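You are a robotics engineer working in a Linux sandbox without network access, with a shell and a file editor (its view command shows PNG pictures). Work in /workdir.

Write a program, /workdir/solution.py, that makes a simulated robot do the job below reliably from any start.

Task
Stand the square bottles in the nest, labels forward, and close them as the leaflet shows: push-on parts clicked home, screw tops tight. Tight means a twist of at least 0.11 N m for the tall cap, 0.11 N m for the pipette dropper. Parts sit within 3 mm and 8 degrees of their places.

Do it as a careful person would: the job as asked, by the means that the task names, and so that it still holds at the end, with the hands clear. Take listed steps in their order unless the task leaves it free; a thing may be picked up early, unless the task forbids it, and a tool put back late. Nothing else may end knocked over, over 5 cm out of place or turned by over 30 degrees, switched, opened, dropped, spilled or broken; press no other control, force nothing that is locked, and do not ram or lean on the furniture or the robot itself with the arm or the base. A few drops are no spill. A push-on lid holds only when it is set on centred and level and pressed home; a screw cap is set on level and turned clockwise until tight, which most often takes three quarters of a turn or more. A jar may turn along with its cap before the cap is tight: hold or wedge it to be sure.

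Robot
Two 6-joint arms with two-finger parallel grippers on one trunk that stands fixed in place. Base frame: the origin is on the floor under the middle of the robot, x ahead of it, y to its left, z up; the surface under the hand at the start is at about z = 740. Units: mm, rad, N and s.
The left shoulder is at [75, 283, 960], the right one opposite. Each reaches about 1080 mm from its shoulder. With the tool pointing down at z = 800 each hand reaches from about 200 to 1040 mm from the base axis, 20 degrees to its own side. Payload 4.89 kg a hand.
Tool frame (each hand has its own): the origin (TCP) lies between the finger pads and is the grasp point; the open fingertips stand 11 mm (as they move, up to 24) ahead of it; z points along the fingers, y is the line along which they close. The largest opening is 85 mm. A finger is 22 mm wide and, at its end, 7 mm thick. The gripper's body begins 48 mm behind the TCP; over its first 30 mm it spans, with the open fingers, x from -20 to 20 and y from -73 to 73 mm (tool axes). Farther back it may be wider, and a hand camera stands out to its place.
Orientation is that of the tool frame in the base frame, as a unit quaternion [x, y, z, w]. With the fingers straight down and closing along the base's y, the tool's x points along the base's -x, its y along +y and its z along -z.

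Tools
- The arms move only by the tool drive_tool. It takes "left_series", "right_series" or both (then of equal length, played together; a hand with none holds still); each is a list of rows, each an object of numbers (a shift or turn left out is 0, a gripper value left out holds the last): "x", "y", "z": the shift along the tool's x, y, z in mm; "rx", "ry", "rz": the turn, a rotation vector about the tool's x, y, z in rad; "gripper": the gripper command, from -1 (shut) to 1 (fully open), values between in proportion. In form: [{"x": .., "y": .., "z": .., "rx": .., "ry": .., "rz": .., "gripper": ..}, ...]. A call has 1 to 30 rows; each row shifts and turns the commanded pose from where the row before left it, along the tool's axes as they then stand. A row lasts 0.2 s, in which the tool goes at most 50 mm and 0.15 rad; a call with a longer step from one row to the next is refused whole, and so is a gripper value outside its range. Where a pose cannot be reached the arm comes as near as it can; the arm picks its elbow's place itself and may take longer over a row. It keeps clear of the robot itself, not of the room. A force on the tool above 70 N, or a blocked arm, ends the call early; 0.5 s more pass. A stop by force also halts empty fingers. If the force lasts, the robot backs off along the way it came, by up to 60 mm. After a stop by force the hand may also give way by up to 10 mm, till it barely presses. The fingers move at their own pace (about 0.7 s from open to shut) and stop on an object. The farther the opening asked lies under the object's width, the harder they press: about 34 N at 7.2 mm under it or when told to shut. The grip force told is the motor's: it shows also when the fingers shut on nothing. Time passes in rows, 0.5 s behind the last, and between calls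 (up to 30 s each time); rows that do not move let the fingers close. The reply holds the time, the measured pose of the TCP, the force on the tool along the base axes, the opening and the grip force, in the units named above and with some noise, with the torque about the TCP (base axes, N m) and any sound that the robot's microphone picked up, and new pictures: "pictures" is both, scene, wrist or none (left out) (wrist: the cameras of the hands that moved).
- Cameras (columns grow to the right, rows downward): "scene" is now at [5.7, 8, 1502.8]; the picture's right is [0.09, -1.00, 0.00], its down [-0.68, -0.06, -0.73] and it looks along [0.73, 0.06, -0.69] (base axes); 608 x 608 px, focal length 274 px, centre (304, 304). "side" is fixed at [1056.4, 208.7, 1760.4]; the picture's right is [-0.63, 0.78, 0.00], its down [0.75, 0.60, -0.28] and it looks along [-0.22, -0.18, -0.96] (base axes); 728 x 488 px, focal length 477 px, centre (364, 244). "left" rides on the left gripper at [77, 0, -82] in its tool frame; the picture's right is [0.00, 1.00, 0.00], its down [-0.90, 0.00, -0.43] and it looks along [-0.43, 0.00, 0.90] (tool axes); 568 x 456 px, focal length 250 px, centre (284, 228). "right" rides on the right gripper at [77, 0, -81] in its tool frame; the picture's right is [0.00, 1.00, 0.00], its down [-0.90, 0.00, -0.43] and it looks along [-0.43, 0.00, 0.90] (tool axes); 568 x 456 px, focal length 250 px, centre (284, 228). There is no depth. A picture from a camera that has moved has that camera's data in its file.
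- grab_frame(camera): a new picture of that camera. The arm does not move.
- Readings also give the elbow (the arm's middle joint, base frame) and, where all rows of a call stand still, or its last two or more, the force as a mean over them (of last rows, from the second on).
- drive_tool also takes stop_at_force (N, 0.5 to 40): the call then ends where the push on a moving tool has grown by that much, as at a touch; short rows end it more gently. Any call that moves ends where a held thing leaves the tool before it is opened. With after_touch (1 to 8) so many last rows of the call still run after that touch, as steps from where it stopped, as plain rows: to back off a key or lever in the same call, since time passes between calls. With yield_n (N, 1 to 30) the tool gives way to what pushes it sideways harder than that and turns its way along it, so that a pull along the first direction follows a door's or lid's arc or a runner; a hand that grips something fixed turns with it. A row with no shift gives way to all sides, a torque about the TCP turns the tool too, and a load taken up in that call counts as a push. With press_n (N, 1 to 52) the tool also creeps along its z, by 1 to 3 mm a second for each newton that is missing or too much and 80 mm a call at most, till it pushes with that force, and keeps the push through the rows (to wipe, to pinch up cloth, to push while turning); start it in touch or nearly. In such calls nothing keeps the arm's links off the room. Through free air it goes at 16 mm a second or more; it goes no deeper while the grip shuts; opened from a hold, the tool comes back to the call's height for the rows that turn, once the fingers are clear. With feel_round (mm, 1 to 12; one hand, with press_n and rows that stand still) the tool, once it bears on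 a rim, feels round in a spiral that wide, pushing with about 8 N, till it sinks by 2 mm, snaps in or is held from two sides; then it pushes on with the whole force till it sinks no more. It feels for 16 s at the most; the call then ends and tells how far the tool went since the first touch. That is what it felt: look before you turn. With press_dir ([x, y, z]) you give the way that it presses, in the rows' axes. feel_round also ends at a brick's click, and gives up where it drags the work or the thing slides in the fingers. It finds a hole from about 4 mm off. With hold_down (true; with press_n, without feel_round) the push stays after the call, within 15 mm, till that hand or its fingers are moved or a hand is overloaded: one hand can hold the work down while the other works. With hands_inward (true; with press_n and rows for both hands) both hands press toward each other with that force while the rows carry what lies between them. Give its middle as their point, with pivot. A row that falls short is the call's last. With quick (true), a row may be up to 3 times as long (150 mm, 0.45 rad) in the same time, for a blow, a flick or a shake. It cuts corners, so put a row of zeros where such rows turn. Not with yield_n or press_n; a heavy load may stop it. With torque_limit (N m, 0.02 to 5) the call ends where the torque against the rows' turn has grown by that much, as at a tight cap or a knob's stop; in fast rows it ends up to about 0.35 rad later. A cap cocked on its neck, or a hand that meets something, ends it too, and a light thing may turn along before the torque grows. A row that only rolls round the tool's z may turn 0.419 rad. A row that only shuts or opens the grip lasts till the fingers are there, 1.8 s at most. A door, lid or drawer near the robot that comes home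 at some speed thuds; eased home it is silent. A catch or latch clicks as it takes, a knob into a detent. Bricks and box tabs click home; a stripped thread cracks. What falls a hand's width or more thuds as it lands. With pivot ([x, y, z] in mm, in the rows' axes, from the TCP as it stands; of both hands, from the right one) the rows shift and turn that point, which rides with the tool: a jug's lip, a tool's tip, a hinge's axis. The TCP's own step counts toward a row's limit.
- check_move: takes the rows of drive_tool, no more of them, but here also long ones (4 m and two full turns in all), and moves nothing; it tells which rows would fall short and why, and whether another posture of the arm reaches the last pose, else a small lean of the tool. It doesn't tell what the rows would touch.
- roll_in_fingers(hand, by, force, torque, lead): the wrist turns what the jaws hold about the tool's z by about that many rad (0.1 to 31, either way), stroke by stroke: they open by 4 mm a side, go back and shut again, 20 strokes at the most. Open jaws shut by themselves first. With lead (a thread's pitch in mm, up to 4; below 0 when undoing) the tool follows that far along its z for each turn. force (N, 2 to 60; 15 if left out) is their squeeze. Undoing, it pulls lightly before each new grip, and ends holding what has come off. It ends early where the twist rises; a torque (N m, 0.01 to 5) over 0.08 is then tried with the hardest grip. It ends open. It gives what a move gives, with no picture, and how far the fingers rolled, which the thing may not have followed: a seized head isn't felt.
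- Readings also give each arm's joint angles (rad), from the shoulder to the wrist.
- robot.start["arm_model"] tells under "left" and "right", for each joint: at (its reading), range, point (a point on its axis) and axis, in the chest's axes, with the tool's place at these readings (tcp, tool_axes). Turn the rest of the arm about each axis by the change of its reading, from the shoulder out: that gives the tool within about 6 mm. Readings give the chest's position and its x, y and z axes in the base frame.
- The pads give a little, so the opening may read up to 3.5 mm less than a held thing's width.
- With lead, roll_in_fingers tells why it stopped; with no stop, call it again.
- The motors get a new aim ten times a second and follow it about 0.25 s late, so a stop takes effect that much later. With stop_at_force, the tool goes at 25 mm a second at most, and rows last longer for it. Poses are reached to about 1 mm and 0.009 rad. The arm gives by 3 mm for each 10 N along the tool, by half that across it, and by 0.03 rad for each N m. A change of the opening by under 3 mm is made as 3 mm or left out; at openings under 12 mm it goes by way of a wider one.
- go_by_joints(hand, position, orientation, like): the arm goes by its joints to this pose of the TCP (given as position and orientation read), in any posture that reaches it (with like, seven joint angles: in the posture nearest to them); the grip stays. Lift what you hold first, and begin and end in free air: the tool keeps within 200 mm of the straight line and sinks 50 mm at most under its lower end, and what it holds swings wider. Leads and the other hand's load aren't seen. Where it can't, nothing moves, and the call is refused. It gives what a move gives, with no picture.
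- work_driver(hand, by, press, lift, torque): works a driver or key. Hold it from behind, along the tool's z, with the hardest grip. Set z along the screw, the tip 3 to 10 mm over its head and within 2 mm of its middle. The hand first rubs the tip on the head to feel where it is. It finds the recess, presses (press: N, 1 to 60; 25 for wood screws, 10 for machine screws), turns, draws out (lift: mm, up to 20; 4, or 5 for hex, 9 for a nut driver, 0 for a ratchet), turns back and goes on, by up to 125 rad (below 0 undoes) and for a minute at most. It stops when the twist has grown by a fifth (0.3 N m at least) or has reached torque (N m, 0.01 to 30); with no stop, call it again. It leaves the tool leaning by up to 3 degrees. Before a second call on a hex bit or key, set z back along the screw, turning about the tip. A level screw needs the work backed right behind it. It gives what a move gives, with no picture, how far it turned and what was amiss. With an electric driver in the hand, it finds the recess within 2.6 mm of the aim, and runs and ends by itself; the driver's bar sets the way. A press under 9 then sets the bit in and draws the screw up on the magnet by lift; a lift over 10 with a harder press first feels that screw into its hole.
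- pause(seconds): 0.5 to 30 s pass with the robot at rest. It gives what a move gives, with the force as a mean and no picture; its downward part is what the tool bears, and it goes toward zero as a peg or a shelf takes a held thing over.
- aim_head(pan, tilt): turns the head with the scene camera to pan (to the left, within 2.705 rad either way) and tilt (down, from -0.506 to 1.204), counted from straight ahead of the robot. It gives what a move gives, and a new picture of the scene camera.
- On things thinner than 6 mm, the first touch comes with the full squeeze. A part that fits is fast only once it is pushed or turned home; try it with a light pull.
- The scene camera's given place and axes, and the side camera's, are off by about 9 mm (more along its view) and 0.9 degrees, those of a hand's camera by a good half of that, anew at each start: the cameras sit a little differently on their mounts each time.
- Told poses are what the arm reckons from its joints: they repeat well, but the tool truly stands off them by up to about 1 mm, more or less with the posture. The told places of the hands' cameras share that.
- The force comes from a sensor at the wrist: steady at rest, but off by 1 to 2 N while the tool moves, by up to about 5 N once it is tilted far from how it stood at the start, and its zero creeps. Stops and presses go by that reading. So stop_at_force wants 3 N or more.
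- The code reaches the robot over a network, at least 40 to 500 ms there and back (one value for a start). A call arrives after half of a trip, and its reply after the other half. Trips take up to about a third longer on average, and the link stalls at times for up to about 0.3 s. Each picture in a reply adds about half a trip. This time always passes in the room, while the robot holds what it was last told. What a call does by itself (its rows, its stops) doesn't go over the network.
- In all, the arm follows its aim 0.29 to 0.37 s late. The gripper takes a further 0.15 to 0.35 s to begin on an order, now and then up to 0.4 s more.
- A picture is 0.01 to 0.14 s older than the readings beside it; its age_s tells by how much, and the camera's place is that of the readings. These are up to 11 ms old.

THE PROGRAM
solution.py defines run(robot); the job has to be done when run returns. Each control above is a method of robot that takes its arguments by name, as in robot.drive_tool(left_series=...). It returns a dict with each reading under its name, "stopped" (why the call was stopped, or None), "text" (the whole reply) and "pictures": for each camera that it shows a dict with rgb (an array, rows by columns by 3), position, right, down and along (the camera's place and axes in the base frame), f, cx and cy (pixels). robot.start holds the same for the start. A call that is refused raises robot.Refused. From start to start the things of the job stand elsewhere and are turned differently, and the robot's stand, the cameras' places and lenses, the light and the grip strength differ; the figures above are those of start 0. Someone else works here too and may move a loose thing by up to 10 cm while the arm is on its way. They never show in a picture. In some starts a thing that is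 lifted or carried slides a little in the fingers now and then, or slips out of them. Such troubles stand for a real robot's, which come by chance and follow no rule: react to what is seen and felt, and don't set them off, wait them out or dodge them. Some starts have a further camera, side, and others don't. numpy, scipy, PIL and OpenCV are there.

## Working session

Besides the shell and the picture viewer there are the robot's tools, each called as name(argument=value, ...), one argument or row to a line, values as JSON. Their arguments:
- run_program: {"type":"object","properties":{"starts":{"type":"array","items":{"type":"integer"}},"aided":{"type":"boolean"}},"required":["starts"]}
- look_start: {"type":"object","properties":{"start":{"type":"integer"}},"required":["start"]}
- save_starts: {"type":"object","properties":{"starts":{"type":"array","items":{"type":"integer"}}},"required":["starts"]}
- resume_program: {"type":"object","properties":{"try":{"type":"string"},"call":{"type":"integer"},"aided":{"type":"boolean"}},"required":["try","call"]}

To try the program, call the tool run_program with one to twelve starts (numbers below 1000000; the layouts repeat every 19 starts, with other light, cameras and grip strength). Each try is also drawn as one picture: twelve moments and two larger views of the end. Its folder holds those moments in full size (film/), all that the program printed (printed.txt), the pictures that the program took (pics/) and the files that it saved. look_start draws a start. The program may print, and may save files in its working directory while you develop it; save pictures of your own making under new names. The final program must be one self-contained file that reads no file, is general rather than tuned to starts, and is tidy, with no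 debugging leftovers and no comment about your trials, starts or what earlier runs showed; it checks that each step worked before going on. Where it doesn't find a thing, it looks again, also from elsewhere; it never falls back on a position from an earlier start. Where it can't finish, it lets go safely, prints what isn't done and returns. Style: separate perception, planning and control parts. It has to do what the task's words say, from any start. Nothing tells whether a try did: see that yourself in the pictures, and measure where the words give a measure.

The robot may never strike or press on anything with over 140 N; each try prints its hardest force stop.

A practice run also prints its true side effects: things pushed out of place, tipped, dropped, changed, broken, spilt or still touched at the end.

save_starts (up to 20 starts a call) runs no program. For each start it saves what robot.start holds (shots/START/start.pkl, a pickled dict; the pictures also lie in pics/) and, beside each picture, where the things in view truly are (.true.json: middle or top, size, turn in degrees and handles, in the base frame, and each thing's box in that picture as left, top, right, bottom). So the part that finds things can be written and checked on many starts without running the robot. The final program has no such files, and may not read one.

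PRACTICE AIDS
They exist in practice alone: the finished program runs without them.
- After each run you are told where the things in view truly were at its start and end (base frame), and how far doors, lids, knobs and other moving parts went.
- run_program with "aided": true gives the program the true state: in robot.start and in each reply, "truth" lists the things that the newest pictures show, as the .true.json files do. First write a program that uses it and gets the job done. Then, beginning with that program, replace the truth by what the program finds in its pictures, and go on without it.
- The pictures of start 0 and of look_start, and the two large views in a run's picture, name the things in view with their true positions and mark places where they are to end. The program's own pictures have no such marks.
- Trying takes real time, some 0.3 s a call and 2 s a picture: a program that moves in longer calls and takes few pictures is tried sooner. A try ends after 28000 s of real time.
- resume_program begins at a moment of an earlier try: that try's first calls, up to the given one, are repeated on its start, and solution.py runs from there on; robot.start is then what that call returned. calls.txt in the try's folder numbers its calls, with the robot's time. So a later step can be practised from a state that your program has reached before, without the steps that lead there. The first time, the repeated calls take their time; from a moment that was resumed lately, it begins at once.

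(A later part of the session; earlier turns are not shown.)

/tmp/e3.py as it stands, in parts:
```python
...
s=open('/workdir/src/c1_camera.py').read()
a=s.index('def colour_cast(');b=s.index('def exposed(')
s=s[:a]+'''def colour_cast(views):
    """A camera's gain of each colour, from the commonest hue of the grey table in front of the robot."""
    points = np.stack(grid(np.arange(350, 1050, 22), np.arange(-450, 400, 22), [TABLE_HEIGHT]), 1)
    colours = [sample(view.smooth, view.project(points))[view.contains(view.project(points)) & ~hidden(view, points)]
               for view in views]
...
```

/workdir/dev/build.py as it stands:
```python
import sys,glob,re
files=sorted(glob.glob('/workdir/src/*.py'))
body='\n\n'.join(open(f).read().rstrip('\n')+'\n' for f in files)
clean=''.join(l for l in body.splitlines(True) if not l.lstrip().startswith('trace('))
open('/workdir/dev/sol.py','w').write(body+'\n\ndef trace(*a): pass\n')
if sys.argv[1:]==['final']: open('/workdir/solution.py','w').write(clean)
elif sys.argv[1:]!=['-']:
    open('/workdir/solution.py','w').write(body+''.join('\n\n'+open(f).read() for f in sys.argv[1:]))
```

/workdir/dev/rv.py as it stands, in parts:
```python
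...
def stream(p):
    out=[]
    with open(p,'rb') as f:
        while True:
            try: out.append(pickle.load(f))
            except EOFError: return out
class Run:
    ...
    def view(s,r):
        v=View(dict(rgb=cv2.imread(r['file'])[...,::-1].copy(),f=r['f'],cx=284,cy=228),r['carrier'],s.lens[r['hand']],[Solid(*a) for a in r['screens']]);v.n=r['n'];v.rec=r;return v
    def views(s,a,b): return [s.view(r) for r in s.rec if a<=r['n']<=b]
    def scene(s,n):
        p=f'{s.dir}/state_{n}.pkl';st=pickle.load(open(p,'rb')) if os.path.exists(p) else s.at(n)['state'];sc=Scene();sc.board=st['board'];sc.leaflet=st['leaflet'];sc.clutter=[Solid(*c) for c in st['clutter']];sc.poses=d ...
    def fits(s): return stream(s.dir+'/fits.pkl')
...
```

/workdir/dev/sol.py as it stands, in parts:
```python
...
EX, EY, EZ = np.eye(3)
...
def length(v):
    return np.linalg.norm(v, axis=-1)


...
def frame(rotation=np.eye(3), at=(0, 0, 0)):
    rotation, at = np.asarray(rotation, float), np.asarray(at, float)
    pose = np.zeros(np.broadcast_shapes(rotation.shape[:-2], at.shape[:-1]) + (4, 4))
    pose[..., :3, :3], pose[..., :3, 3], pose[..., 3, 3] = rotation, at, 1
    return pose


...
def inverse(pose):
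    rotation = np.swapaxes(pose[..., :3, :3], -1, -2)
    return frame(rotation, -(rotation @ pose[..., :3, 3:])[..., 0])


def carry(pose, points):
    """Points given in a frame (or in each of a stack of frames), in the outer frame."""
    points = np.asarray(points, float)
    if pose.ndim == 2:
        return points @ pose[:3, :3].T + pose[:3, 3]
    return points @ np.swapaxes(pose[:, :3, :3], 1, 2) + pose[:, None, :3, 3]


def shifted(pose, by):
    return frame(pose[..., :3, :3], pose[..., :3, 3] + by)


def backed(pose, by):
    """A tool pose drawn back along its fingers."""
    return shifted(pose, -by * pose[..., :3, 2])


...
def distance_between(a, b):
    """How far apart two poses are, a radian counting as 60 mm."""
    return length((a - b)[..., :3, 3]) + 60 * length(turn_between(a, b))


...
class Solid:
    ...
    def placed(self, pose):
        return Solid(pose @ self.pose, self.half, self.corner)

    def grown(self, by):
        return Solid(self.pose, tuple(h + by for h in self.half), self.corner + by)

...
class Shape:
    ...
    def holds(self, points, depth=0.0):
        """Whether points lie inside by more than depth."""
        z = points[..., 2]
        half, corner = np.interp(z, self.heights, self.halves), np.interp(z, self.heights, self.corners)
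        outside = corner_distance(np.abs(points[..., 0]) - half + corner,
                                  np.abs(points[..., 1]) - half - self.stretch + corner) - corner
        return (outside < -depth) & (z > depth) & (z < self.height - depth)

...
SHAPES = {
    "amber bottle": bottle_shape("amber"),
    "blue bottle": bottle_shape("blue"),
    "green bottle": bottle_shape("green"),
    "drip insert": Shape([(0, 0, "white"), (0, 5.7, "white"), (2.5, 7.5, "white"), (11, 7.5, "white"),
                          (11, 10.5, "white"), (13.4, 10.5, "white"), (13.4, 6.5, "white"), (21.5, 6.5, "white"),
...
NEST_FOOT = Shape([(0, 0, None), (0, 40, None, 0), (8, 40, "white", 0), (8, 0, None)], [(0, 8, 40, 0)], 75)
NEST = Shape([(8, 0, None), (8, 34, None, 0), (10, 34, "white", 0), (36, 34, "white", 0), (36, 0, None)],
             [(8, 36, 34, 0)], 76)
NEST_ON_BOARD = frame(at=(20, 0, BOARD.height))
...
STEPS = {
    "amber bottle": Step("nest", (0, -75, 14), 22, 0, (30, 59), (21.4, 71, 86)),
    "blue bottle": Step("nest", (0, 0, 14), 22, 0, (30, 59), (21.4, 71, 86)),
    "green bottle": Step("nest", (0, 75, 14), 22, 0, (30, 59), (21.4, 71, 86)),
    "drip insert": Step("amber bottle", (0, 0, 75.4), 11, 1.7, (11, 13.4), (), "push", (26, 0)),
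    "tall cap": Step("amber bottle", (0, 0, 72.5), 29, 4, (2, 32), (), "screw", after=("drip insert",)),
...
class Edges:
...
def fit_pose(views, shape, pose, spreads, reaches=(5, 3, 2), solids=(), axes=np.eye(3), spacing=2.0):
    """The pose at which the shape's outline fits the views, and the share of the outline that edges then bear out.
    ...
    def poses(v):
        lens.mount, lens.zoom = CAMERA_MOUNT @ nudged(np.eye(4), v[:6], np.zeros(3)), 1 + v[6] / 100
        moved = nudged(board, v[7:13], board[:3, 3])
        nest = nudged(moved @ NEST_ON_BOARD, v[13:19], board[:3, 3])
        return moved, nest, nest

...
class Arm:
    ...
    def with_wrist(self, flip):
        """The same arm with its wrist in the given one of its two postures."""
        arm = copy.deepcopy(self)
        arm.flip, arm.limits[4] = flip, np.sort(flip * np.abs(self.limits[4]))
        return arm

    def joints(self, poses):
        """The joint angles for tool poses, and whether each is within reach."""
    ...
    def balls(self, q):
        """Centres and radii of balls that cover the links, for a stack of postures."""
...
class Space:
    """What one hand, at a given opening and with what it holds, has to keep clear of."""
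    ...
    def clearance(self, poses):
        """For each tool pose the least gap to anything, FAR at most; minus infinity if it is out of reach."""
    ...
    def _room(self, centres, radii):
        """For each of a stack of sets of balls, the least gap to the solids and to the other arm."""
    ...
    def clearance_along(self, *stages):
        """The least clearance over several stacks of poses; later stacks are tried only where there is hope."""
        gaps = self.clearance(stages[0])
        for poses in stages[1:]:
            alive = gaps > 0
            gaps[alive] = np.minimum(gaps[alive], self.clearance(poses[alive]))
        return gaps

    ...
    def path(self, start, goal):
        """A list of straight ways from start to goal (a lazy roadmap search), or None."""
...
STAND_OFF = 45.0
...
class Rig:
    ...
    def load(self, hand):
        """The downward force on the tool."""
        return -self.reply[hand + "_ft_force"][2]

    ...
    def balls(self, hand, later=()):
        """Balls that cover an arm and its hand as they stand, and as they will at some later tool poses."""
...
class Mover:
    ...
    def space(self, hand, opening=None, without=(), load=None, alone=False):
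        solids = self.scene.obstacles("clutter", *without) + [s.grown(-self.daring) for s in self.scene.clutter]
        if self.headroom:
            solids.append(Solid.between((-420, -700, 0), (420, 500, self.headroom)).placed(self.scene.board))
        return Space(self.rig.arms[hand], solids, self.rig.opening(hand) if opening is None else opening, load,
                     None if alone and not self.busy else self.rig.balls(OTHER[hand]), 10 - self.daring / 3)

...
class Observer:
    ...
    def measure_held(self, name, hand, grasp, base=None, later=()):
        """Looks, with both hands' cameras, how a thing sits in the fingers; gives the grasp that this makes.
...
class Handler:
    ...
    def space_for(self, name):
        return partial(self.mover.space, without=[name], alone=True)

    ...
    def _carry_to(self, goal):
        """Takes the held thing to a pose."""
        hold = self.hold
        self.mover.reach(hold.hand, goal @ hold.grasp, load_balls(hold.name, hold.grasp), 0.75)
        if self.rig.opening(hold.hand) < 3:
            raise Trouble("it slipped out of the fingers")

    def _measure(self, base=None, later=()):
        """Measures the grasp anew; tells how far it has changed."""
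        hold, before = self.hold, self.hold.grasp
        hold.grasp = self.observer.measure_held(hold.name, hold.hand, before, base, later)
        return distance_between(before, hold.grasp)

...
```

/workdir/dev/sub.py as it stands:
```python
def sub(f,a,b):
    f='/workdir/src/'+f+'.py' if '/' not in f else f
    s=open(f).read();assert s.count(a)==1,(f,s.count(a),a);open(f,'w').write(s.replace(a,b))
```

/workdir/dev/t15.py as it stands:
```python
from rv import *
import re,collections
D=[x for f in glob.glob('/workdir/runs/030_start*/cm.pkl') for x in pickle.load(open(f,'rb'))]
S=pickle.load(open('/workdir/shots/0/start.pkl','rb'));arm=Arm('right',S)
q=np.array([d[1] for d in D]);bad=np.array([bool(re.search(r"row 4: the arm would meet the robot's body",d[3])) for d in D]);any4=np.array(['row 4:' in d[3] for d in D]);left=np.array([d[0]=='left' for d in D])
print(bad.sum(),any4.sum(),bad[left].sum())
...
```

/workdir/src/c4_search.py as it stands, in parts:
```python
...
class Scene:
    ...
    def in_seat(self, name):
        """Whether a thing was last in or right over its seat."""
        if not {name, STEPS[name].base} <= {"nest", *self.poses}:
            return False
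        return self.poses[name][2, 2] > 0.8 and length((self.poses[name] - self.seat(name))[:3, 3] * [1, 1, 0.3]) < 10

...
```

View /workdir/pics/m1.png

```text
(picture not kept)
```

```bash
cd /workdir/dev; export OMP_NUM_THREADS=1; sed -i '/^T=\[\]/,$d' t15.py; cat >> t15.py <<'E'
P=np.array([d[2] if d[0]=='right' else np.diag([1,-1,1,1.])@d[2]@np.diag([1,-1,1,1.]) for d in D]);sp=Space(arm,[],85)
links,lr=arm.balls(q);hand=carry(P,sp.centres)
own=(length(hand[:,sp.camera_balls,None]-links[:,None,5:30])-lr[5:30].clip(0,52));m=own.min((1,2));good=~any4
print('bad',np.sort(m[bad]).round());print('good',np.sort(m[good]).round()[:70])
for i in np.flatnonzero(bad&(m>22)): print(q[i],round(m[i]),own[i].min(0).argmin()+5)
E
python3 t15.py | head -60
```

```text
82 98 41
bad [-41. -38. -30. -26.  -9.   1.   9.  18.  23.  26.  26.  28.  35.  36.  36.  41.  48.  50.  51.  52.  56.  56.  57.  57.  59.  62.  62.  63.  63.  65.  65.  70.  70.  72.  72.  73.  74.  74.  77.  77.  79.  80.  81.
  82.  85.  86.  88.  90.  90.  91.  94.  98.  98.  99. 101. 102. 103. 104. 106. 108. 110. 111. 114. 114. 114. 115. 117. 117. 117. 117. 118. 119. 119. 119. 120. 122. 122. 123. 125. 129. 135. 163.]
good [-30. -25. -16. -15. -13. -12. -12. -12. -12. -11. -11. -10. -10. -10.  -9.  -8.  -7.  -7.  -6.  -6.  -6.  -6.  -4.  -3.  -3.  -2.  -2.  -2.  -1.  -1.  -1.  -0.  -0.   0.   1.   1.   2.   3.   4.   4.   4.   6.   7.
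   8.  10.  11.  11.  11.  11.  12.  12.  12.  12.  13.  13.  14.  15.  15.  16.  17.  17.  17.  19.  19.  20.  20.  21.  22.  22.  23.]
[0.26 1.2  2.27 4.48 2.67 0.2 ] 28 19
[1.01 0.62 1.42 1.46 2.75 0.96] 72 19
[ 0.63  1.12  1.3   3.21  2.71 -1.47] 36 8
[ 0.48 -0.1   2.29  2.31  2.8  -2.87] 129 8
[0.9  0.99 2.17 4.23 2.67 2.96] 99 22
[0.66 0.33 2.22 2.03 2.66 1.62] 119 19
[ 1.05  1.    1.98  4.31  2.28 -2.37] 74 11
[0.63 0.89 1.27 2.05 2.71 0.68] 57 19
[0.48 0.58 1.84 2.06 2.68 1.46] 110 19
[ 0.84  0.93  2.26  4.52  2.3  -1.92] 26 11
[0.22 1.03 1.33 0.98 2.84 1.79] 114 19
[0.76 0.88 2.43 4.22 2.09 1.88] 163 7
[0.47 0.96 1.25 3.18 2.71 0.9 ] 72 19
[1.05 0.89 2.21 3.26 2.86 1.23] 81 19
[ 0.56  0.3   1.84  2.27  2.72 -2.73] 125 8
[ 1.02  0.72  2.27  3.71  2.85 -2.61] 90 10
[0.97 0.45 1.85 1.53 2.86 1.84] 114 19
[ 0.59  0.66  1.61  3.12  2.79 -2.16] 91 8
[0.45 0.34 2.16 3.17 2.8  0.71] 50 19
[ 0.67  0.02  2.61  2.53  2.82 -2.7 ] 122 8
[ 0.97  0.93  2.28  4.21  2.39 -0.16] 36 19
[1.06 0.52 2.35 2.81 2.84 1.89] 117 19
[0.52 0.71 2.54 3.17 2.72 1.54] 111 19
[ 0.4   0.18  2.5   2.36  2.8  -2.72] 122 8
[0.98 0.35 2.02 2.73 2.83 0.53] 35 19
[0.72 0.41 2.38 3.97 2.81 0.91] 63 19
[ 0.56  0.05  2.12  2.56  2.71 -1.94] 74 8
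[ 0.6   0.48  1.84  1.92  2.83 -1.84] 70 8
[ 0.28 -0.17  2.37  2.57  2.67  1.34] 104 19
[1.04 1.   2.17 4.13 2.5  0.37] 56 19
[0.49 1.04 1.44 2.82 2.76 1.45] 102 19
[0.54 0.44 1.6  0.82 2.76 1.15] 80 20
[ 1.06  0.49  1.91  3.57  2.69 -2.72] 119 9
[0.5  0.11 2.22 1.19 2.77 0.87] 65 19
[ 0.67  0.42  1.77  1.69  2.85 -1.46] 41 8
[ 0.64  0.94  1.97  3.84  2.77 -2.59] 82 11
[ 0.51  0.17  2.38  2.21  2.82 -2.63] 118 8
[0.48 0.74 1.41 0.68 2.84 1.03] 59 20
[ 0.76  0.98  2.07  3.54  2.83 -1.61] 26 10
[ 0.29  0.26  1.88  0.9   2.72 -2.64] 120 8
[0.67 0.05 1.99 1.15 2.82 1.83] 117 19
[0.24 0.22 2.28 2.44 2.64 1.47] 114 19
[ 0.26  0.8   2.27  3.52  2.86 -2.01] 57 10
[ 0.44  0.77  2.02  2.62  2.78 -2.73] 123 8
[ 0.9   0.14  1.74  1.37  2.8  -1.9 ] 73 8
[0.84 0.37 1.97 1.59 2.84 1.16] 77 19
[ 1.02  0.9   2.25  4.59  2.36 -2.29] 23 12
[0.57 0.83 2.18 3.83 2.87 0.96] 62 19
[0.33 0.66 2.47 3.02 2.79 1.09] 77 19
[ 0.5  -0.08  2.5   2.28  2.71  0.76] 62 19
[0.6  0.63 1.67 2.63 2.71 1.23] 94 19
[ 0.31  0.27  1.93  1.4   2.75 -1.6 ] 48 8
[ 0.57  0.55  2.16  2.13  2.72 -2.94] 135 8
[ 0.31  1.01  1.87  3.2   2.86 -2.45] 108 9
[ 0.81  0.16  1.85  0.65  2.85 -2.09] 88 8
```

```bash
cd /workdir/dev; export OMP_NUM_THREADS=1; sed -i "/^print('bad'/,\$d" t15.py; cat >> t15.py <<'E'
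for i in np.flatnonzero(bad&(m>22)&(q[:,4]<2.62)): print(q[i],round(m[i]))
for d in glob.glob('/workdir/runs/023_start*'):
    rec=stream(d+'/views.pkl');a=arm.with_wrist(-1)
    L=[l for l in open(d+'/log.txt') if ' lift [' in l]
    if L:
        g=np.vstack([np.array(L[0].split('[')[1].split(']')[0].split(),float).reshape(3,4),[0,0,0,1]]);g[:3,:3]=Rotation.from_matrix(g[:3,:3]).as_matrix()
        n=int(L[0].split()[0][1:]);lf=pickle.load(open(sorted(glob.glob(d+'/state_*.pkl'),key=lambda f:int(f.split('_')[-1][:-4]))[0],'rb'))['leaflet']
        r=[r for r in rec if r['n']>n][0];print(d[-8:],a.joints(lf@g)[0],a.joints(r['tools']['right'])[0])
E
python3 t15.py
```

```text
82 98 41
[ 1.05  1.    1.98  4.31  2.28 -2.37] 74
[ 0.84  0.93  2.26  4.52  2.3  -1.92] 26
[0.76 0.88 2.43 4.22 2.09 1.88] 163
[ 0.97  0.93  2.28  4.21  2.39 -0.16] 36
[1.04 1.   2.17 4.13 2.5  0.37] 56
[ 1.02  0.9   2.25  4.59  2.36 -2.29] 23
[1.14 1.13 2.   4.47 2.37 2.87] 101
[0.73 0.61 1.68 2.42 2.56 0.95] 90
[ 0.48  1.02  2.49  4.5   1.07 -0.43] 119
_start45 [ 0.99  1.3   0.57  0.48 -2.56 -1.2 ] [-0.01  0.03  2.23  0.77 -1.58 -1.04]
3_start7 [ 0.99  1.3   0.58  0.49 -2.56 -1.2 ] [-0.01  0.03  2.24  0.79 -1.58 -1.05]
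_start53 [ 0.94  0.99  1.17  0.59 -2.4   2.22] [-0.44 -0.12  2.34  0.65 -1.03  2.22]
_start34 [ 0.93  0.98  1.19  0.59 -2.4   2.24] [-0.45 -0.12  2.34  0.64 -1.01  2.24]
_start26 [ 0.99  1.28  0.61  0.5  -2.55 -1.18] [-0.02  0.02  2.24  0.78 -1.56 -1.03]
_start15 [ 0.94  0.99  1.18  0.6  -2.4   2.22] [-0.44 -0.12  2.34  0.65 -1.03  2.22]
```

```bash
cd /workdir; cp -r src src_bak5; cat dev/sub.py; cat dev/t7.py; cd dev; cat > p1.py <<'E'
from sub import sub
sub('d1_paths','''        self.limits[4, 0] = np.pi - self.limits[4, 1]
''','''        self.limits[3, 1], self.limits[4] = 4.05, (0.27, 2.62)  # beyond these the hand nears its own arm
''')
sub('d1_paths','''        """A cost that grows as the arm's links come near anything."""
        links, radii = self.arm.balls(self.arm.joints(poses)[0])
        return (self.FAR - self._room(links, radii)) ** 2 / 10
''','''        """A cost that grows as the arm's links or the gripper's body come near anything."""
        links, radii = self.arm.balls(self.arm.joints(poses)[0])
        body = self.radii > 20
        return ((self.FAR - self._room(links, radii)) ** 2
                + np.maximum(12 - self._room(carry(poses, self.centres[body]), self.radii[body]), 0) ** 2) / 10
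''')
sub('d2_grasps','''def transfers(name, pose''','''def room_to_let_go(tools, space):
    """The least clearance of an opened hand over these tool poses and on its way out along the fingers."""
    return space.clearance_along(*(shifted(tools, rise * EZ) for rise in (2, 90, 40)),
                                 *(backed(tools, share * STAND_OFF) for share in (1, 0.66, 0.33)))


def transfers(name, pose''')
sub('d2_grasps','''            k = k[space_for(hand, width + 8).clearance_along(
                shifted(tools[k], 2 * EZ), backed(tools[k], STAND_OFF), shifted(tools[k], 90 * EZ)) > 0.5][:400]
''','''            k = k[room_to_let_go(tools[k], space_for(hand, width + 8)) > 0.5][:400]
''')
sub('f2_handler','''    def _replan(self, planner''','''    def _room_at(self, goal):
        """The hand's clearance if it lets the thing go at a goal, held as it now is."""
        hold = self.hold
        return room_to_let_go((goal @ hold.grasp)[None], self.space_for(hold.name)(hold.hand))[0]

    def _replan(self, planner''')
sub('f2_handler','''        rig, hold = self.rig, self.hold
        self._carry_to(shifted(goal, 24 * EZ))
        if goal[2, 2] > 0.9:
            if self._measure(later=[goal @ hold.grasp, backed(goal @ hold.grasp, STAND_OFF)]) > 5:
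                goal = self._replan(ways_to_ground, goal, 0)
''','''        rig, hold = self.rig, self.hold
        if self._room_at(goal) < 0:
            goal = self._replan(ways_to_ground, goal, 0)
        self._carry_to(shifted(goal, 24 * EZ))
        if goal[2, 2] > 0.9:
            if self._measure(goal) > 5 or self._room_at(goal) < 0:
                goal = self._replan(ways_to_ground, goal, 0)
''')
sub('f2_handler','''    def _measure(self, base=None, later=()):
        """Measures the grasp anew; tells how far it has changed."""
        hold, before = self.hold, self.hold.grasp
        hold.grasp = self.observer.measure_held(hold.name, hold.hand, before, base, later)
''','''    def _measure(self, goal, over_seat=False):
        """Measures the grasp anew on the way to a goal; tells how far it has changed."""
        hold, before = self.hold, self.hold.grasp
        later = [goal @ before, backed(goal @ before, STAND_OFF)]
        hold.grasp = self.observer.measure_held(hold.name, hold.hand, before, later, over_seat)
''')
sub('f2_handler','''        base = (NEST, self.scene.nest) if step.base == "nest" else (SHAPES[step.base], self.scene.poses[step.base])
        place = self.scene.seat(hold.name)[:3, 3]
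        for _ in range(5):
            seat = frame(goal[:3, :3], place)
            self._carry_to(shifted(seat, (step.entry + 16) * EZ))
            change = self._measure(base, [goal @ hold.grasp, backed(goal @ hold.grasp, STAND_OFF)])
            if change > 7 or self.space_for(hold.name)(hold.hand).clearance(seat @ hold.grasp)[0] < -4:
''','''        for _ in range(5):
            nest, seat = self.scene.nest, frame(goal[:3, :3], self.scene.seat(hold.name)[:3, 3])
            self._carry_to(shifted(seat, (step.entry + 16) * EZ))
            change = self._measure(goal, over_seat=True)
            if change > 7 or self._room_at(seat) < -3 or distance_between(nest, self.scene.nest) > 0.5:
''')
sub('c4_search','''        self.covered = []  # the room over ground that a fallen leaflet covers when it is in its place

    @property
    def nest(self):
        return self.board @ NEST_ON_BOARD
''','''        self.nest_on_board = NEST_ON_BOARD
        self.covered = []  # the room over ground that a fallen leaflet covers when it is in its place

    @property
    def nest(self):
        return self.board @ self.nest_on_board

    def move_nest(self, nest):
        """Notes that the nest, which stands loose on the board, has slid with all that is in it."""
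        slide = nest @ inverse(self.nest)
        self.poses.update({name: slide @ pose for name, pose in self.poses.items() if self.in_seat(name)})
        self.nest_on_board = inverse(self.board) @ nest
''')
sub('c4_search','''        on_nest = NEST.holds(local - NEST_ON_BOARD[0, 3] * EX + 20 * EZ)
''','''        on_nest = NEST.holds(carry(inverse(self.nest_on_board), local + 28 * EZ))
''')
sub('c4_search','''        solids = [s.placed(self.nest) for s in NEST.solids + NEST_FOOT.solids]
''','''        solids = [s.placed(self.nest) for s in NEST.solids + NEST_FOOT.solids if "nest" not in without]
''')
E
python3 p1.py; grep -n '"nest"' ../src/*.py; sed -n 118,300p ../src/c4_search.py
```

```text
def sub(f,a,b):
    f='/workdir/src/'+f+'.py' if '/' not in f else f
    s=open(f).read();assert s.count(a)==1,(f,s.count(a),a);open(f,'w').write(s.replace(a,b))
from data import *
import sys
G=pickle.load(open('dev/gt.pkl','rb'))
for s in map(int,sys.argv[1:]):
    V,lens,T,S,B=calibrated(s);sc=Scene();sc.board=B;sc.poses={n:levelled(n,G[s,n][0]) for n in SHAPES if (s,n) in G};lf=T['closure trial leaflet']
    sc.leaflet=frame(spin(EZ,lf['yaw']-90),[*lf['centre'][:2],740])@LEAFLET_UPRIGHT
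    arms={h:Arm(h,S) for h in HANDS};out=[]
    for name in STEPS:
        P=sc.poses[name];sf=lambda h,o:Space(arms[h],sc.obstacles(name),o);t=time.time();o=name[:4]
        for k in range(3):
            pl=plan_transfers(name,P,HANDS,sc,sf,True,35*3**k,[])
            if not pl: o+=' NONE';break
            p=pl[0];o+=' %s%s%.0f/w%.0f'%(p.hand[0],'F' if p.final else 's',p.cost,p.width);P=levelled(name,p.goal)
            if p.final: break
        sc.poses[name]=sc.seat(name);st=STEPS[name]
        if st.fastening:
            z,op=(st.ledge[0]+24,st.ledge[1]) if st.ledge else (st.band[1]+6.5,41)
            o+=' top'+'/'.join('%.0f'%(poses_from_above(carry(sc.poses[name],z*EZ),sf(h,op),not st.ledge)+[(0,999)])[0][1] for h in HANDS)
        out.append(o+' %.0fs'%(time.time()-t))
    print(s,' | '.join(out),flush=True)
../src/b_models.py:222:    "amber bottle": Step("nest", (0, -75, 14), 22, 0, (30, 59), (21.4, 71, 86)),
../src/b_models.py:223:    "blue bottle": Step("nest", (0, 0, 14), 22, 0, (30, 59), (21.4, 71, 86)),
../src/b_models.py:224:    "green bottle": Step("nest", (0, 75, 14), 22, 0, (30, 59), (21.4, 71, 86)),
../src/c4_search.py:26:        return (self.nest if step.base == "nest" else self.poses[step.base]) @ frame(at=step.seat)
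../src/c4_search.py:30:        if not {name, STEPS[name].base} <= {"nest", *self.poses}:
../src/c4_search.py:49:        solids = [s.placed(self.nest) for s in NEST.solids + NEST_FOOT.solids if "nest" not in without]

def find_leaflet(views, scene):
    """The leaflet's pose, upright or on its back, and the share of its outline that edges bear out."""
    x, y, turn = grid(np.arange(-380, 300, 25), np.arange(-450, 451, 25), np.arange(0, 360, 10))
    places = scene.board @ frame(spin(EZ, turn), np.stack([x, y, 0 * x], 1))
    fits = []
    for posture, lean in ((LEAFLET_UPRIGHT, 0.01), (LEAFLET_ON_ITS_BACK, 2)):
        spreads = [15, 15, 4 * lean, lean, lean, 5]
        for pose, score in find_plates(views, LEAFLET, "white", places @ posture, spreads, 16):
            pose, support = fit_pose(views, LEAFLET, pose, spreads, (14, 8, 5, 3, 2), spacing=8)
            fits.append((score, pose, support * (angle_between(pose[2, :3], posture[2, :3]) < 11)))
    trace("plates", fits)
    return max(fits, key=lambda fit: fit[0] * fit[2] ** 2)[1:]


def work_area(scene, step):
    """A grid of points on the table."""
    x, y = np.meshgrid(*(np.arange(*span, step) for span in WORK_AREA), indexing="ij")
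    return carry(scene.board, np.stack([x, y, 0 * x], -1))


def mean_evidence(sights, points, paint):
    """The evidence for a paint at the points, averaged over the views that show them, near views counting most."""
    total, weights = 0, 1e-3
    for sight in sights:
        evidence, seen = sight.paint_at(points, paint)
        weight = seen * (200 / length(points - sight.view.eye)) ** 2
        total, weights = total + weight * evidence, weights + weight
    return (total / (weights + 0.1)).astype(np.float32)


def find_clutter(views, scene):
    """Cylinders that cover a cloth or the like beside the board."""
    step = 5
    points = work_area(scene, step) + 20 * EZ
    sights = [Sight(view, points[0, 0, 2], scene.screens("clutter")) for view in views]
    pale = (mean_evidence(sights, points, PAINTS.index("white")) > 0.3) & (scene.ground(points) <= scene.board[2, 3])
    pale &= np.min([solid.distance(points) for solid in scene.screens("clutter")], 0) > 5
    pale = cv2.morphologyEx(pale.astype(np.uint8), cv2.MORPH_CLOSE, np.ones((3, 3)))
    depth, solids = step * cv2.distanceTransform(pale, cv2.DIST_L2, 5), []
    while depth.max() > 19 and len(solids) < 12:
        radius, centre = min(depth.max(), 90), points.reshape(-1, 3)[depth.argmax()]
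        solids.append(Solid(frame(at=centre), (radius, radius, min(radius + 5, 55)), radius))
        depth[length(points - centre) + depth < radius + 18] = 0
    return solids


def paint_score(sights, shape, poses):
    """For each pose, the mean evidence for the shape's paints over the area that it would cover in the views."""
    points, normals, paints = shape.skin(90)
    world, total, weights = carry(poses, points), 0, 0.03 * len(points)
    for sight in sights:
        toward = (inverse(poses) @ [*sight.view.eye, 1])[:, None, :3] - points
        distance = length(toward)
        evidence, seen = sight.paint_at(world, paints)
        if shape.label:
            band = np.searchsorted(shape.label, points[:, 2]) == 1
            evidence[:, band] += 0.8 * sight.paint_at(world[:, band], PAINTS.index("white"))[0]
        facing = (toward * normals).sum(2) / distance
        weight = seen * (paints >= 0) * np.clip(3 * facing, 0, 1) * (200 / distance) ** 2
        total, weights = total + (weight * evidence).sum(1), weights + weight.sum(1)
    return total / weights


def resting_poses(name, spot, scene):
    """Poses in which a thing could stand or lie about a spot."""
    shape = SHAPES[name]
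    offsets = np.linspace(-1, 1, 5) * shape.radius * (0.8 if name in BOTTLES else 0.5)
    lying, poses = axes_from(heading(np.arange(0, 360, 12)), EZ), []
    postures = [(lying, shape.radius), (spin(EZ, np.arange(0, 90, 15 if name in BOTTLES else 90)), shape.waist)]
    if name in BOTTLES:
        postures.append((lying @ spin(EZ, 45), 1.3 * shape.radius))
    for rotations, height in postures:
        x, y, i = grid(offsets, offsets, range(len(rotations)))
        waists = spot + np.stack([x, y, 0 * x], 1)
        waists[:, 2] = scene.ground(waists) + height
        poses.append(frame(rotations[i], waists - shape.waist * rotations[i, :, 2]))
    return np.concatenate(poses)


def resting_spreads(pose):
    """How far a thing that rests about this way may be off: one that stands does so upright."""
    return [3, 3, 0.5, 1, 1, 12] if abs(pose[2, 2]) > 0.9 else [3, 3, 1, 12, 12, 12]


def likely_spots(sights, name, scene, near, radius, count):
    """The places where all paints of a thing come together best."""
    shape, step = SHAPES[name], 5
    points = work_area(scene, step)
    points[..., 2] = scene.ground(points) + shape.radius
    paints = set(shape.paints) - {-1}
    blur = shape.radius / step * (0.2 + 0.25 * len(paints))
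    strength = np.prod([cv2.GaussianBlur(mean_evidence(sights, points, paint), (0, 0), blur) for paint in paints], 0)
    if shape.height < 40:
        around = (AROUND[:, :2] * (shape.height + 8) / step).round().astype(int)
        strength -= 0.7 * np.max([np.roll(strength, way, (0, 1)) for way in around], 0)
    if near is not None:
        strength *= length((points - near)[..., :2]) < radius
    spots, floor = [], max(0.1 ** len(paints), strength.max() * 0.45 ** len(paints))
    while len(spots) < count and strength.max() > floor:
        spots.append(points.reshape(-1, 3)[strength.argmax()])
        strength[length(points - spots[-1]) < 2 * shape.radius + 5] = 0
    return spots


def nearest_views(views, point, solids, count):
    showing = [view for view in views
               if view.contains(view.project(point), 8) and not hidden(view, point[None], solids)[0]]
    return sorted(showing, key=lambda view: length(view.eye - point))[:count]


def search(views, name, scene, near=None, radius=0.0):
    """Candidates for a loose thing's pose, each with its score from 0 to 1, the best first."""
    shape, solids, found = SHAPES[name], scene.screens(name), []
    sights = {view: Sight(view, scene.board[2, 3] + 8 + shape.radius, solids) for view in views}
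    for spot in likely_spots(sights.values(), name, scene, near, radius, 8 if near is None else 3):
        close = nearest_views(views, spot, solids, 4)
        if not close:
            continue
        score = partial(paint_score, [sights[view] for view in close], shape)
        poses = resting_poses(name, spot, scene)
        scores, fits = score(poses), []
        floor = max(0.75 * scores.max(), 0.15)
        scores[poses[:, 2, 2] > 0.9] *= 1.0 if name in BOTTLES else 1.25
        while len(fits) < (11 if shape.height < 40 else 6) and scores.max() > floor:
            pose = poses[scores.argmax()]
            scores[(length(turn_between(pose, poses)) < 0.47) & (np.abs(poses[:, 2, 3] - pose[2, 3]) < 4)] = 0
            pose, _ = climb(score, pose, shape.waist * EZ, [3, 3, 0, 0, 0, 4], 3, 60)
            pose, _ = fit_pose(close, shape, pose, [5, 5, 0.2, 3, 3, 15], (6, 4), solids, spacing=3)
            pose, support = fit_pose(close, shape, pose, resting_spreads(pose), (4, 3, 2), solids)
            fits.append((pose, np.sqrt(support * weakest_support(close, shape, pose, solids)) * score(pose[None])[0]))
        found += fits
    found.sort(key=lambda fit: -fit[1])
    middles = [shape.middle(pose) for pose, _ in found]
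    return [fit for i, fit in enumerate(found) if all(length(m - middles[i]) > shape.height for m in middles[:i])]


def find_leads(views, names, scene):
    """For each of the named things, the few poses that views of the whole table suggest, the best first."""
    scene, leads = copy.copy(scene), {}
    scene.poses = {name: pose for name, pose in scene.poses.items() if name not in names}
    for name in (*BOTTLES, "dust cap", "pipette dropper", "pour spout", "tall cap", "drip insert"):
        if name in names:
            found = search(views, name, scene)
            trace("leads", name, found)
            leads[name] = [pose for pose, score in found if score > 0.12][:3]
            if leads[name]:
                scene.poses[name] = leads[name][0]
    return leads


def right_way_round(views, name, pose, solids):
    """The lookalike of a pose that the thing's marks bear out, or None if the views leave it open."""
    poses = pose @ lookalikes(name)
    if name not in MARKS:
        return pose
    light, dark, facing = np.swapaxes(np.array(MARKS[name], float), 0, 1)
    contrast, seen, (absent, present, most) = np.zeros(len(poses)), np.zeros(len(poses)), CONTRASTS[name]
    for (i, candidate), view in itertools.product(enumerate(poses), views):
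        points = carry(candidate, [light, dark])
        pixels, toward = view.project(points), view.eye - points[0]
        squareness = (unit(toward) * (facing @ candidate[:3, :3].T)).sum(1)
        weight = np.clip(squareness - 0.25, 0, 0.4) * (200 / length(toward)) ** 2 / 3
        weight *= view.contains(pixels).all(0) & ~hidden(view, points[0], solids) & ~hidden(view, points[1], solids)
        lightness = np.log(sample(view.smooth, pixels) + 6).mean(-1)
        contrast[i] += weight @ np.clip(lightness[0] - lightness[1], -most / 6, most)
        seen[i] += weight.sum()
    contrast /= seen + 0.1
    best, second = np.argsort(-contrast)[:2]
    if contrast[best] > max(contrast[second], 0) + present:
        return poses[best]
    ruled_out = (seen > 0.5) & (contrast < absent)
    return poses[ruled_out.argmin()] if ruled_out.sum() == len(poses) - 1 and seen[~ruled_out] < 0.1 else None
```

```bash
cd /workdir/dev; cat > p2.py <<'E'
from sub import sub
sub('c4_search',''' + NEST_FOOT.solids if "nest" not in without]''',''' + NEST_FOOT.solids]''')
sub('c4_search','''        return solids + [s.placed(pose) for name, pose in self.poses.items() if name not in without
                         for s in SHAPES[name].solids]
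''','''        return solids + self.things(*without)
''')
sub('c4_search','''    def screens(self, *without):''','''    def things(self, *without):
        return [s.placed(pose) for name, pose in self.poses.items() if name not in without for s in SHAPES[name].solids]

    def screens(self, *without):''')
E
python3 p2.py; cd ..; python3 dev/build.py -; cd dev; export OMP_NUM_THREADS=1; cat > t16.py <<'E'
from rv import *
for name in sys.argv[1:]:
    R=Run(name);out=[]
    for n,tag,thing,k,P,sup,Q in R.fits():
        if tag not in('held','seated'): continue
        sc=R.scene(n);V=[R.view(r) for r in R.rec if r['n']<=n][-min(k,2):]
        if length((P-sc.nest)[:2,3])>90: continue
        solids=sc.things(thing)+[s.placed(P).grown(2) for s in SHAPES[thing].solids]
        s0=fit_pose(V,NEST,sc.nest,[.1,.1,.1,.01,.01,.05],(2,),solids,spacing=4)[1]
        N,s1=fit_pose(V,NEST,sc.nest,[10,10,.3,.01,.01,5],(16,10,6,3,2),solids,spacing=4)
        d=inverse(sc.nest)@N;out.append('%d%s %.2f>%.2f (%.1f %.1f %.1f°)'%(n,tag[0],s0,s1,d[0,3],d[1,3],np.degrees(d[1,0])))
    print(name,' | '.join(out),flush=True)
E
python3 t16.py 023_start54 023_start15 023_start33 020_start42
```

```text
023_start54 58h 0.83>0.89 (-0.4 -0.3 -0.0°) | 66s 0.80>0.88 (-0.4 -0.0 -0.1°) | 84h 0.77>0.83 (-0.3 -0.2 -0.1°) | 92s 0.78>0.85 (-0.3 -0.2 -0.2°) | 114h 0.87>0.87 (-0.1 -0.0 0.2°) | 121s 0.81>0.83 (-0.0 -0.1 0.0°) | 162h 0.80>0.87 (-0.5 -0.4 0.0°) | 170s 0.75>0.87 (-0.6 -0.2 0.0°) | 195h 0.50>0.55 (-0.4 -0.3 0.1°) | 203s 0.49>0.51 (-0.2 0.1 -0.2°) | 227h 0.58>0.56 (0.9 1.1 -0.6°) | 235s 0.55>0.54 (0.2 -0.5 -0.2°) | 283h 0.65>0.51 (1.1 -0.1 -0.4°) | 291s 0.66>0.54 (1.3 0.2 -0.4°) | 338h 0.21>0.34 (3.5 0.5 2.0°) | 346s 0.21>0.23 (3.9 2.0 3.9°)
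023_start15 210h 0.78>0.81 (-0.1 0.4 0.1°) | 216s 0.68>0.71 (-0.1 0.6 -0.0°) | 234h 0.69>0.69 (0.1 -0.2 0.1°) | 243s 0.71>0.70 (0.4 -0.2 0.0°) | 260h 0.85>0.87 (0.2 0.0 0.0°) | 271s 0.68>0.76 (0.4 3.8 0.0°) | 292h 0.65>0.63 (0.3 -3.0 -0.0°) | 300s 0.67>0.61 (0.2 -3.2 -0.0°) | 325h 0.56>0.29 (-4.0 0.9 0.3°) | 332s 0.56>0.29 (-3.7 1.2 0.1°) | 371h 0.57>0.32 (-3.7 -0.3 0.2°) | 378s 0.49>0.24 (-3.0 -1.6 1.2°) | 404h 0.73>0.77 (0.2 0.1 0.2°) | 412s 0.69>0.74 (0.1 0.2 0.3°) | 438h 0.47>0.38 (2.3 2.1 -1.1°) | 446s 0.51>0.43 (3.0 3.4 -1.3°)
023_start33 84h 0.75>0.41 (-2.0 -0.1 -1.3°) | 88h 0.92>0.93 (-0.1 0.3 -0.0°) | 94s 0.92>0.93 (0.2 0.2 0.0°) | 113h 0.75>0.75 (0.0 0.1 0.1°) | 116h 0.75>0.76 (-0.1 -0.1 0.0°) | 119h 0.74>0.75 (0.1 0.1 0.0°) | 132s 0.84>0.87 (0.0 -0.4 0.1°) | 178h 0.72>0.69 (-0.4 8.1 0.1°) | 185s 0.76>0.75 (-0.2 -0.0 0.1°) | 224h 0.88>0.90 (-0.1 -0.2 -0.1°) | 230s 0.91>0.93 (-0.0 0.3 -0.1°) | 255h 0.60>0.51 (1.4 0.7 1.4°) | 263s 0.57>0.53 (1.2 1.0 1.4°) | 370h 0.82>0.82 (-0.1 0.0 0.0°) | 378s 0.66>0.55 (2.3 0.7 -1.2°) | 423h 0.82>0.83 (-0.0 -0.0 0.0°) | 431s 0.77>0.82 (0.3 0.1 -0.1°) | 471h 0.83>0.85 (-0.3 0.2 0.0°) | 479s 0.81>0.83 (-0.2 -0.0 0.1°)
020_start42 58h 0.92>0.93 (-0.2 0.2 0.0°) | 66s 0.81>0.83 (-0.2 -0.2 -0.0°) | 86h 0.76>0.82 (-0.6 -0.0 0.0°) | 93s 0.73>0.84 (-0.6 -0.1 -0.1°) | 127h 0.80>0.82 (-0.1 -0.1 0.1°) | 135s 0.78>0.81 (-0.1 -0.2 0.0°) | 174h 0.87>0.90 (-0.3 -0.4 -0.0°) | 182s 0.87>0.89 (-0.3 -0.2 -0.0°) | 205h 0.47>0.49 (0.6 -5.9 0.0°) | 216s 0.62>0.61 (-0.1 0.1 0.1°) | 242h 0.72>0.79 (-0.6 0.0 0.1°) | 249s 0.64>0.84 (-0.6 -0.3 0.2°) | 273h 0.84>0.89 (-0.2 0.3 -0.3°) | 281s 0.81>0.85 (-0.3 0.2 -0.3°) | 306h 0.47>0.51 (2.0 -0.5 1.2°) | 313s 0.55>0.44 (2.0 -0.6 1.2°)
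```

```bash
cd /workdir/dev; export OMP_NUM_THREADS=1; cat > t16.py <<'E'
from rv import *
import collections
A=collections.defaultdict(list)
for d in sorted(glob.glob('/workdir/runs/02[03]_start*')):
    name=os.path.basename(d)
    try: R=Run(name)
    except Exception as e: print(name,e);continue
    for n,tag,thing,k,P,sup,Q in R.fits():
        if tag!='held': continue
        sc=R.scene(n);V=[R.view(r) for r in [r for r in R.rec if r['n']<=n][-min(k,2):]]
        if length((P-sc.seat(thing))[:2,3])>15 if STEPS[thing].base in('nest',*sc.poses) else True: continue
        held=[s.placed(P).grown(2) for s in SHAPES[thing].solids];b=STEPS[thing].base
        A['nest'].append((round(fit_pose(V,NEST,sc.nest,[.5,.5,.1,.01,.01,.2],(2,),sc.things(thing)+held,spacing=4)[1],2),name[1:3]+name[9:],n))
        if b!='nest': A[thing].append((round(fit_pose(V,SHAPES[b],sc.poses[b],[1,1,.3,.01,.01,.5],(3,2),sc.screens(thing,b)+held)[1],2),name[1:3]+name[9:],n))
for k,v in A.items(): v.sort();print(k,len(v),'median',v[len(v)//2][0],*['%.2f %s#%d,'%x for x in v[:7]])
E
python3 t16.py
```

```text
nest 199 median 0.75 0.21 2326#177, 0.23 2049#261, 0.24 2354#338, 0.25 2349#373, 0.28 2326#335, 0.30 2046#162, 0.30 2349#223,
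drip insert 25 median 0.69 0.34 2326#271, 0.52 2349#223, 0.62 2050#193, 0.62 2326#266, 0.64 237#250, 0.65 2349#248, 0.66 2353#328,
tall cap 23 median 0.68 0.48 2049#261, 0.60 2349#282, 0.61 2048#197, 0.61 2055#236, 0.62 2354#195, 0.63 2326#304, 0.65 2042#205,
pour spout 27 median 0.64 0.43 2349#322, 0.50 2349#318, 0.53 2326#335, 0.53 2349#345, 0.54 2055#271, 0.55 2354#227, 0.56 2049#293,
dust cap 26 median 0.49 0.17 2326#388, 0.27 2352#355, 0.31 2352#359, 0.33 2349#425, 0.34 2315#404, 0.36 2326#410, 0.38 2332#318,
pipette dropper 24 median 0.69 0.54 2326#445, 0.57 2041#350, 0.59 2050#340, 0.60 2038#356, 0.60 2042#306, 0.60 2052#386, 0.61 2044#318,
```

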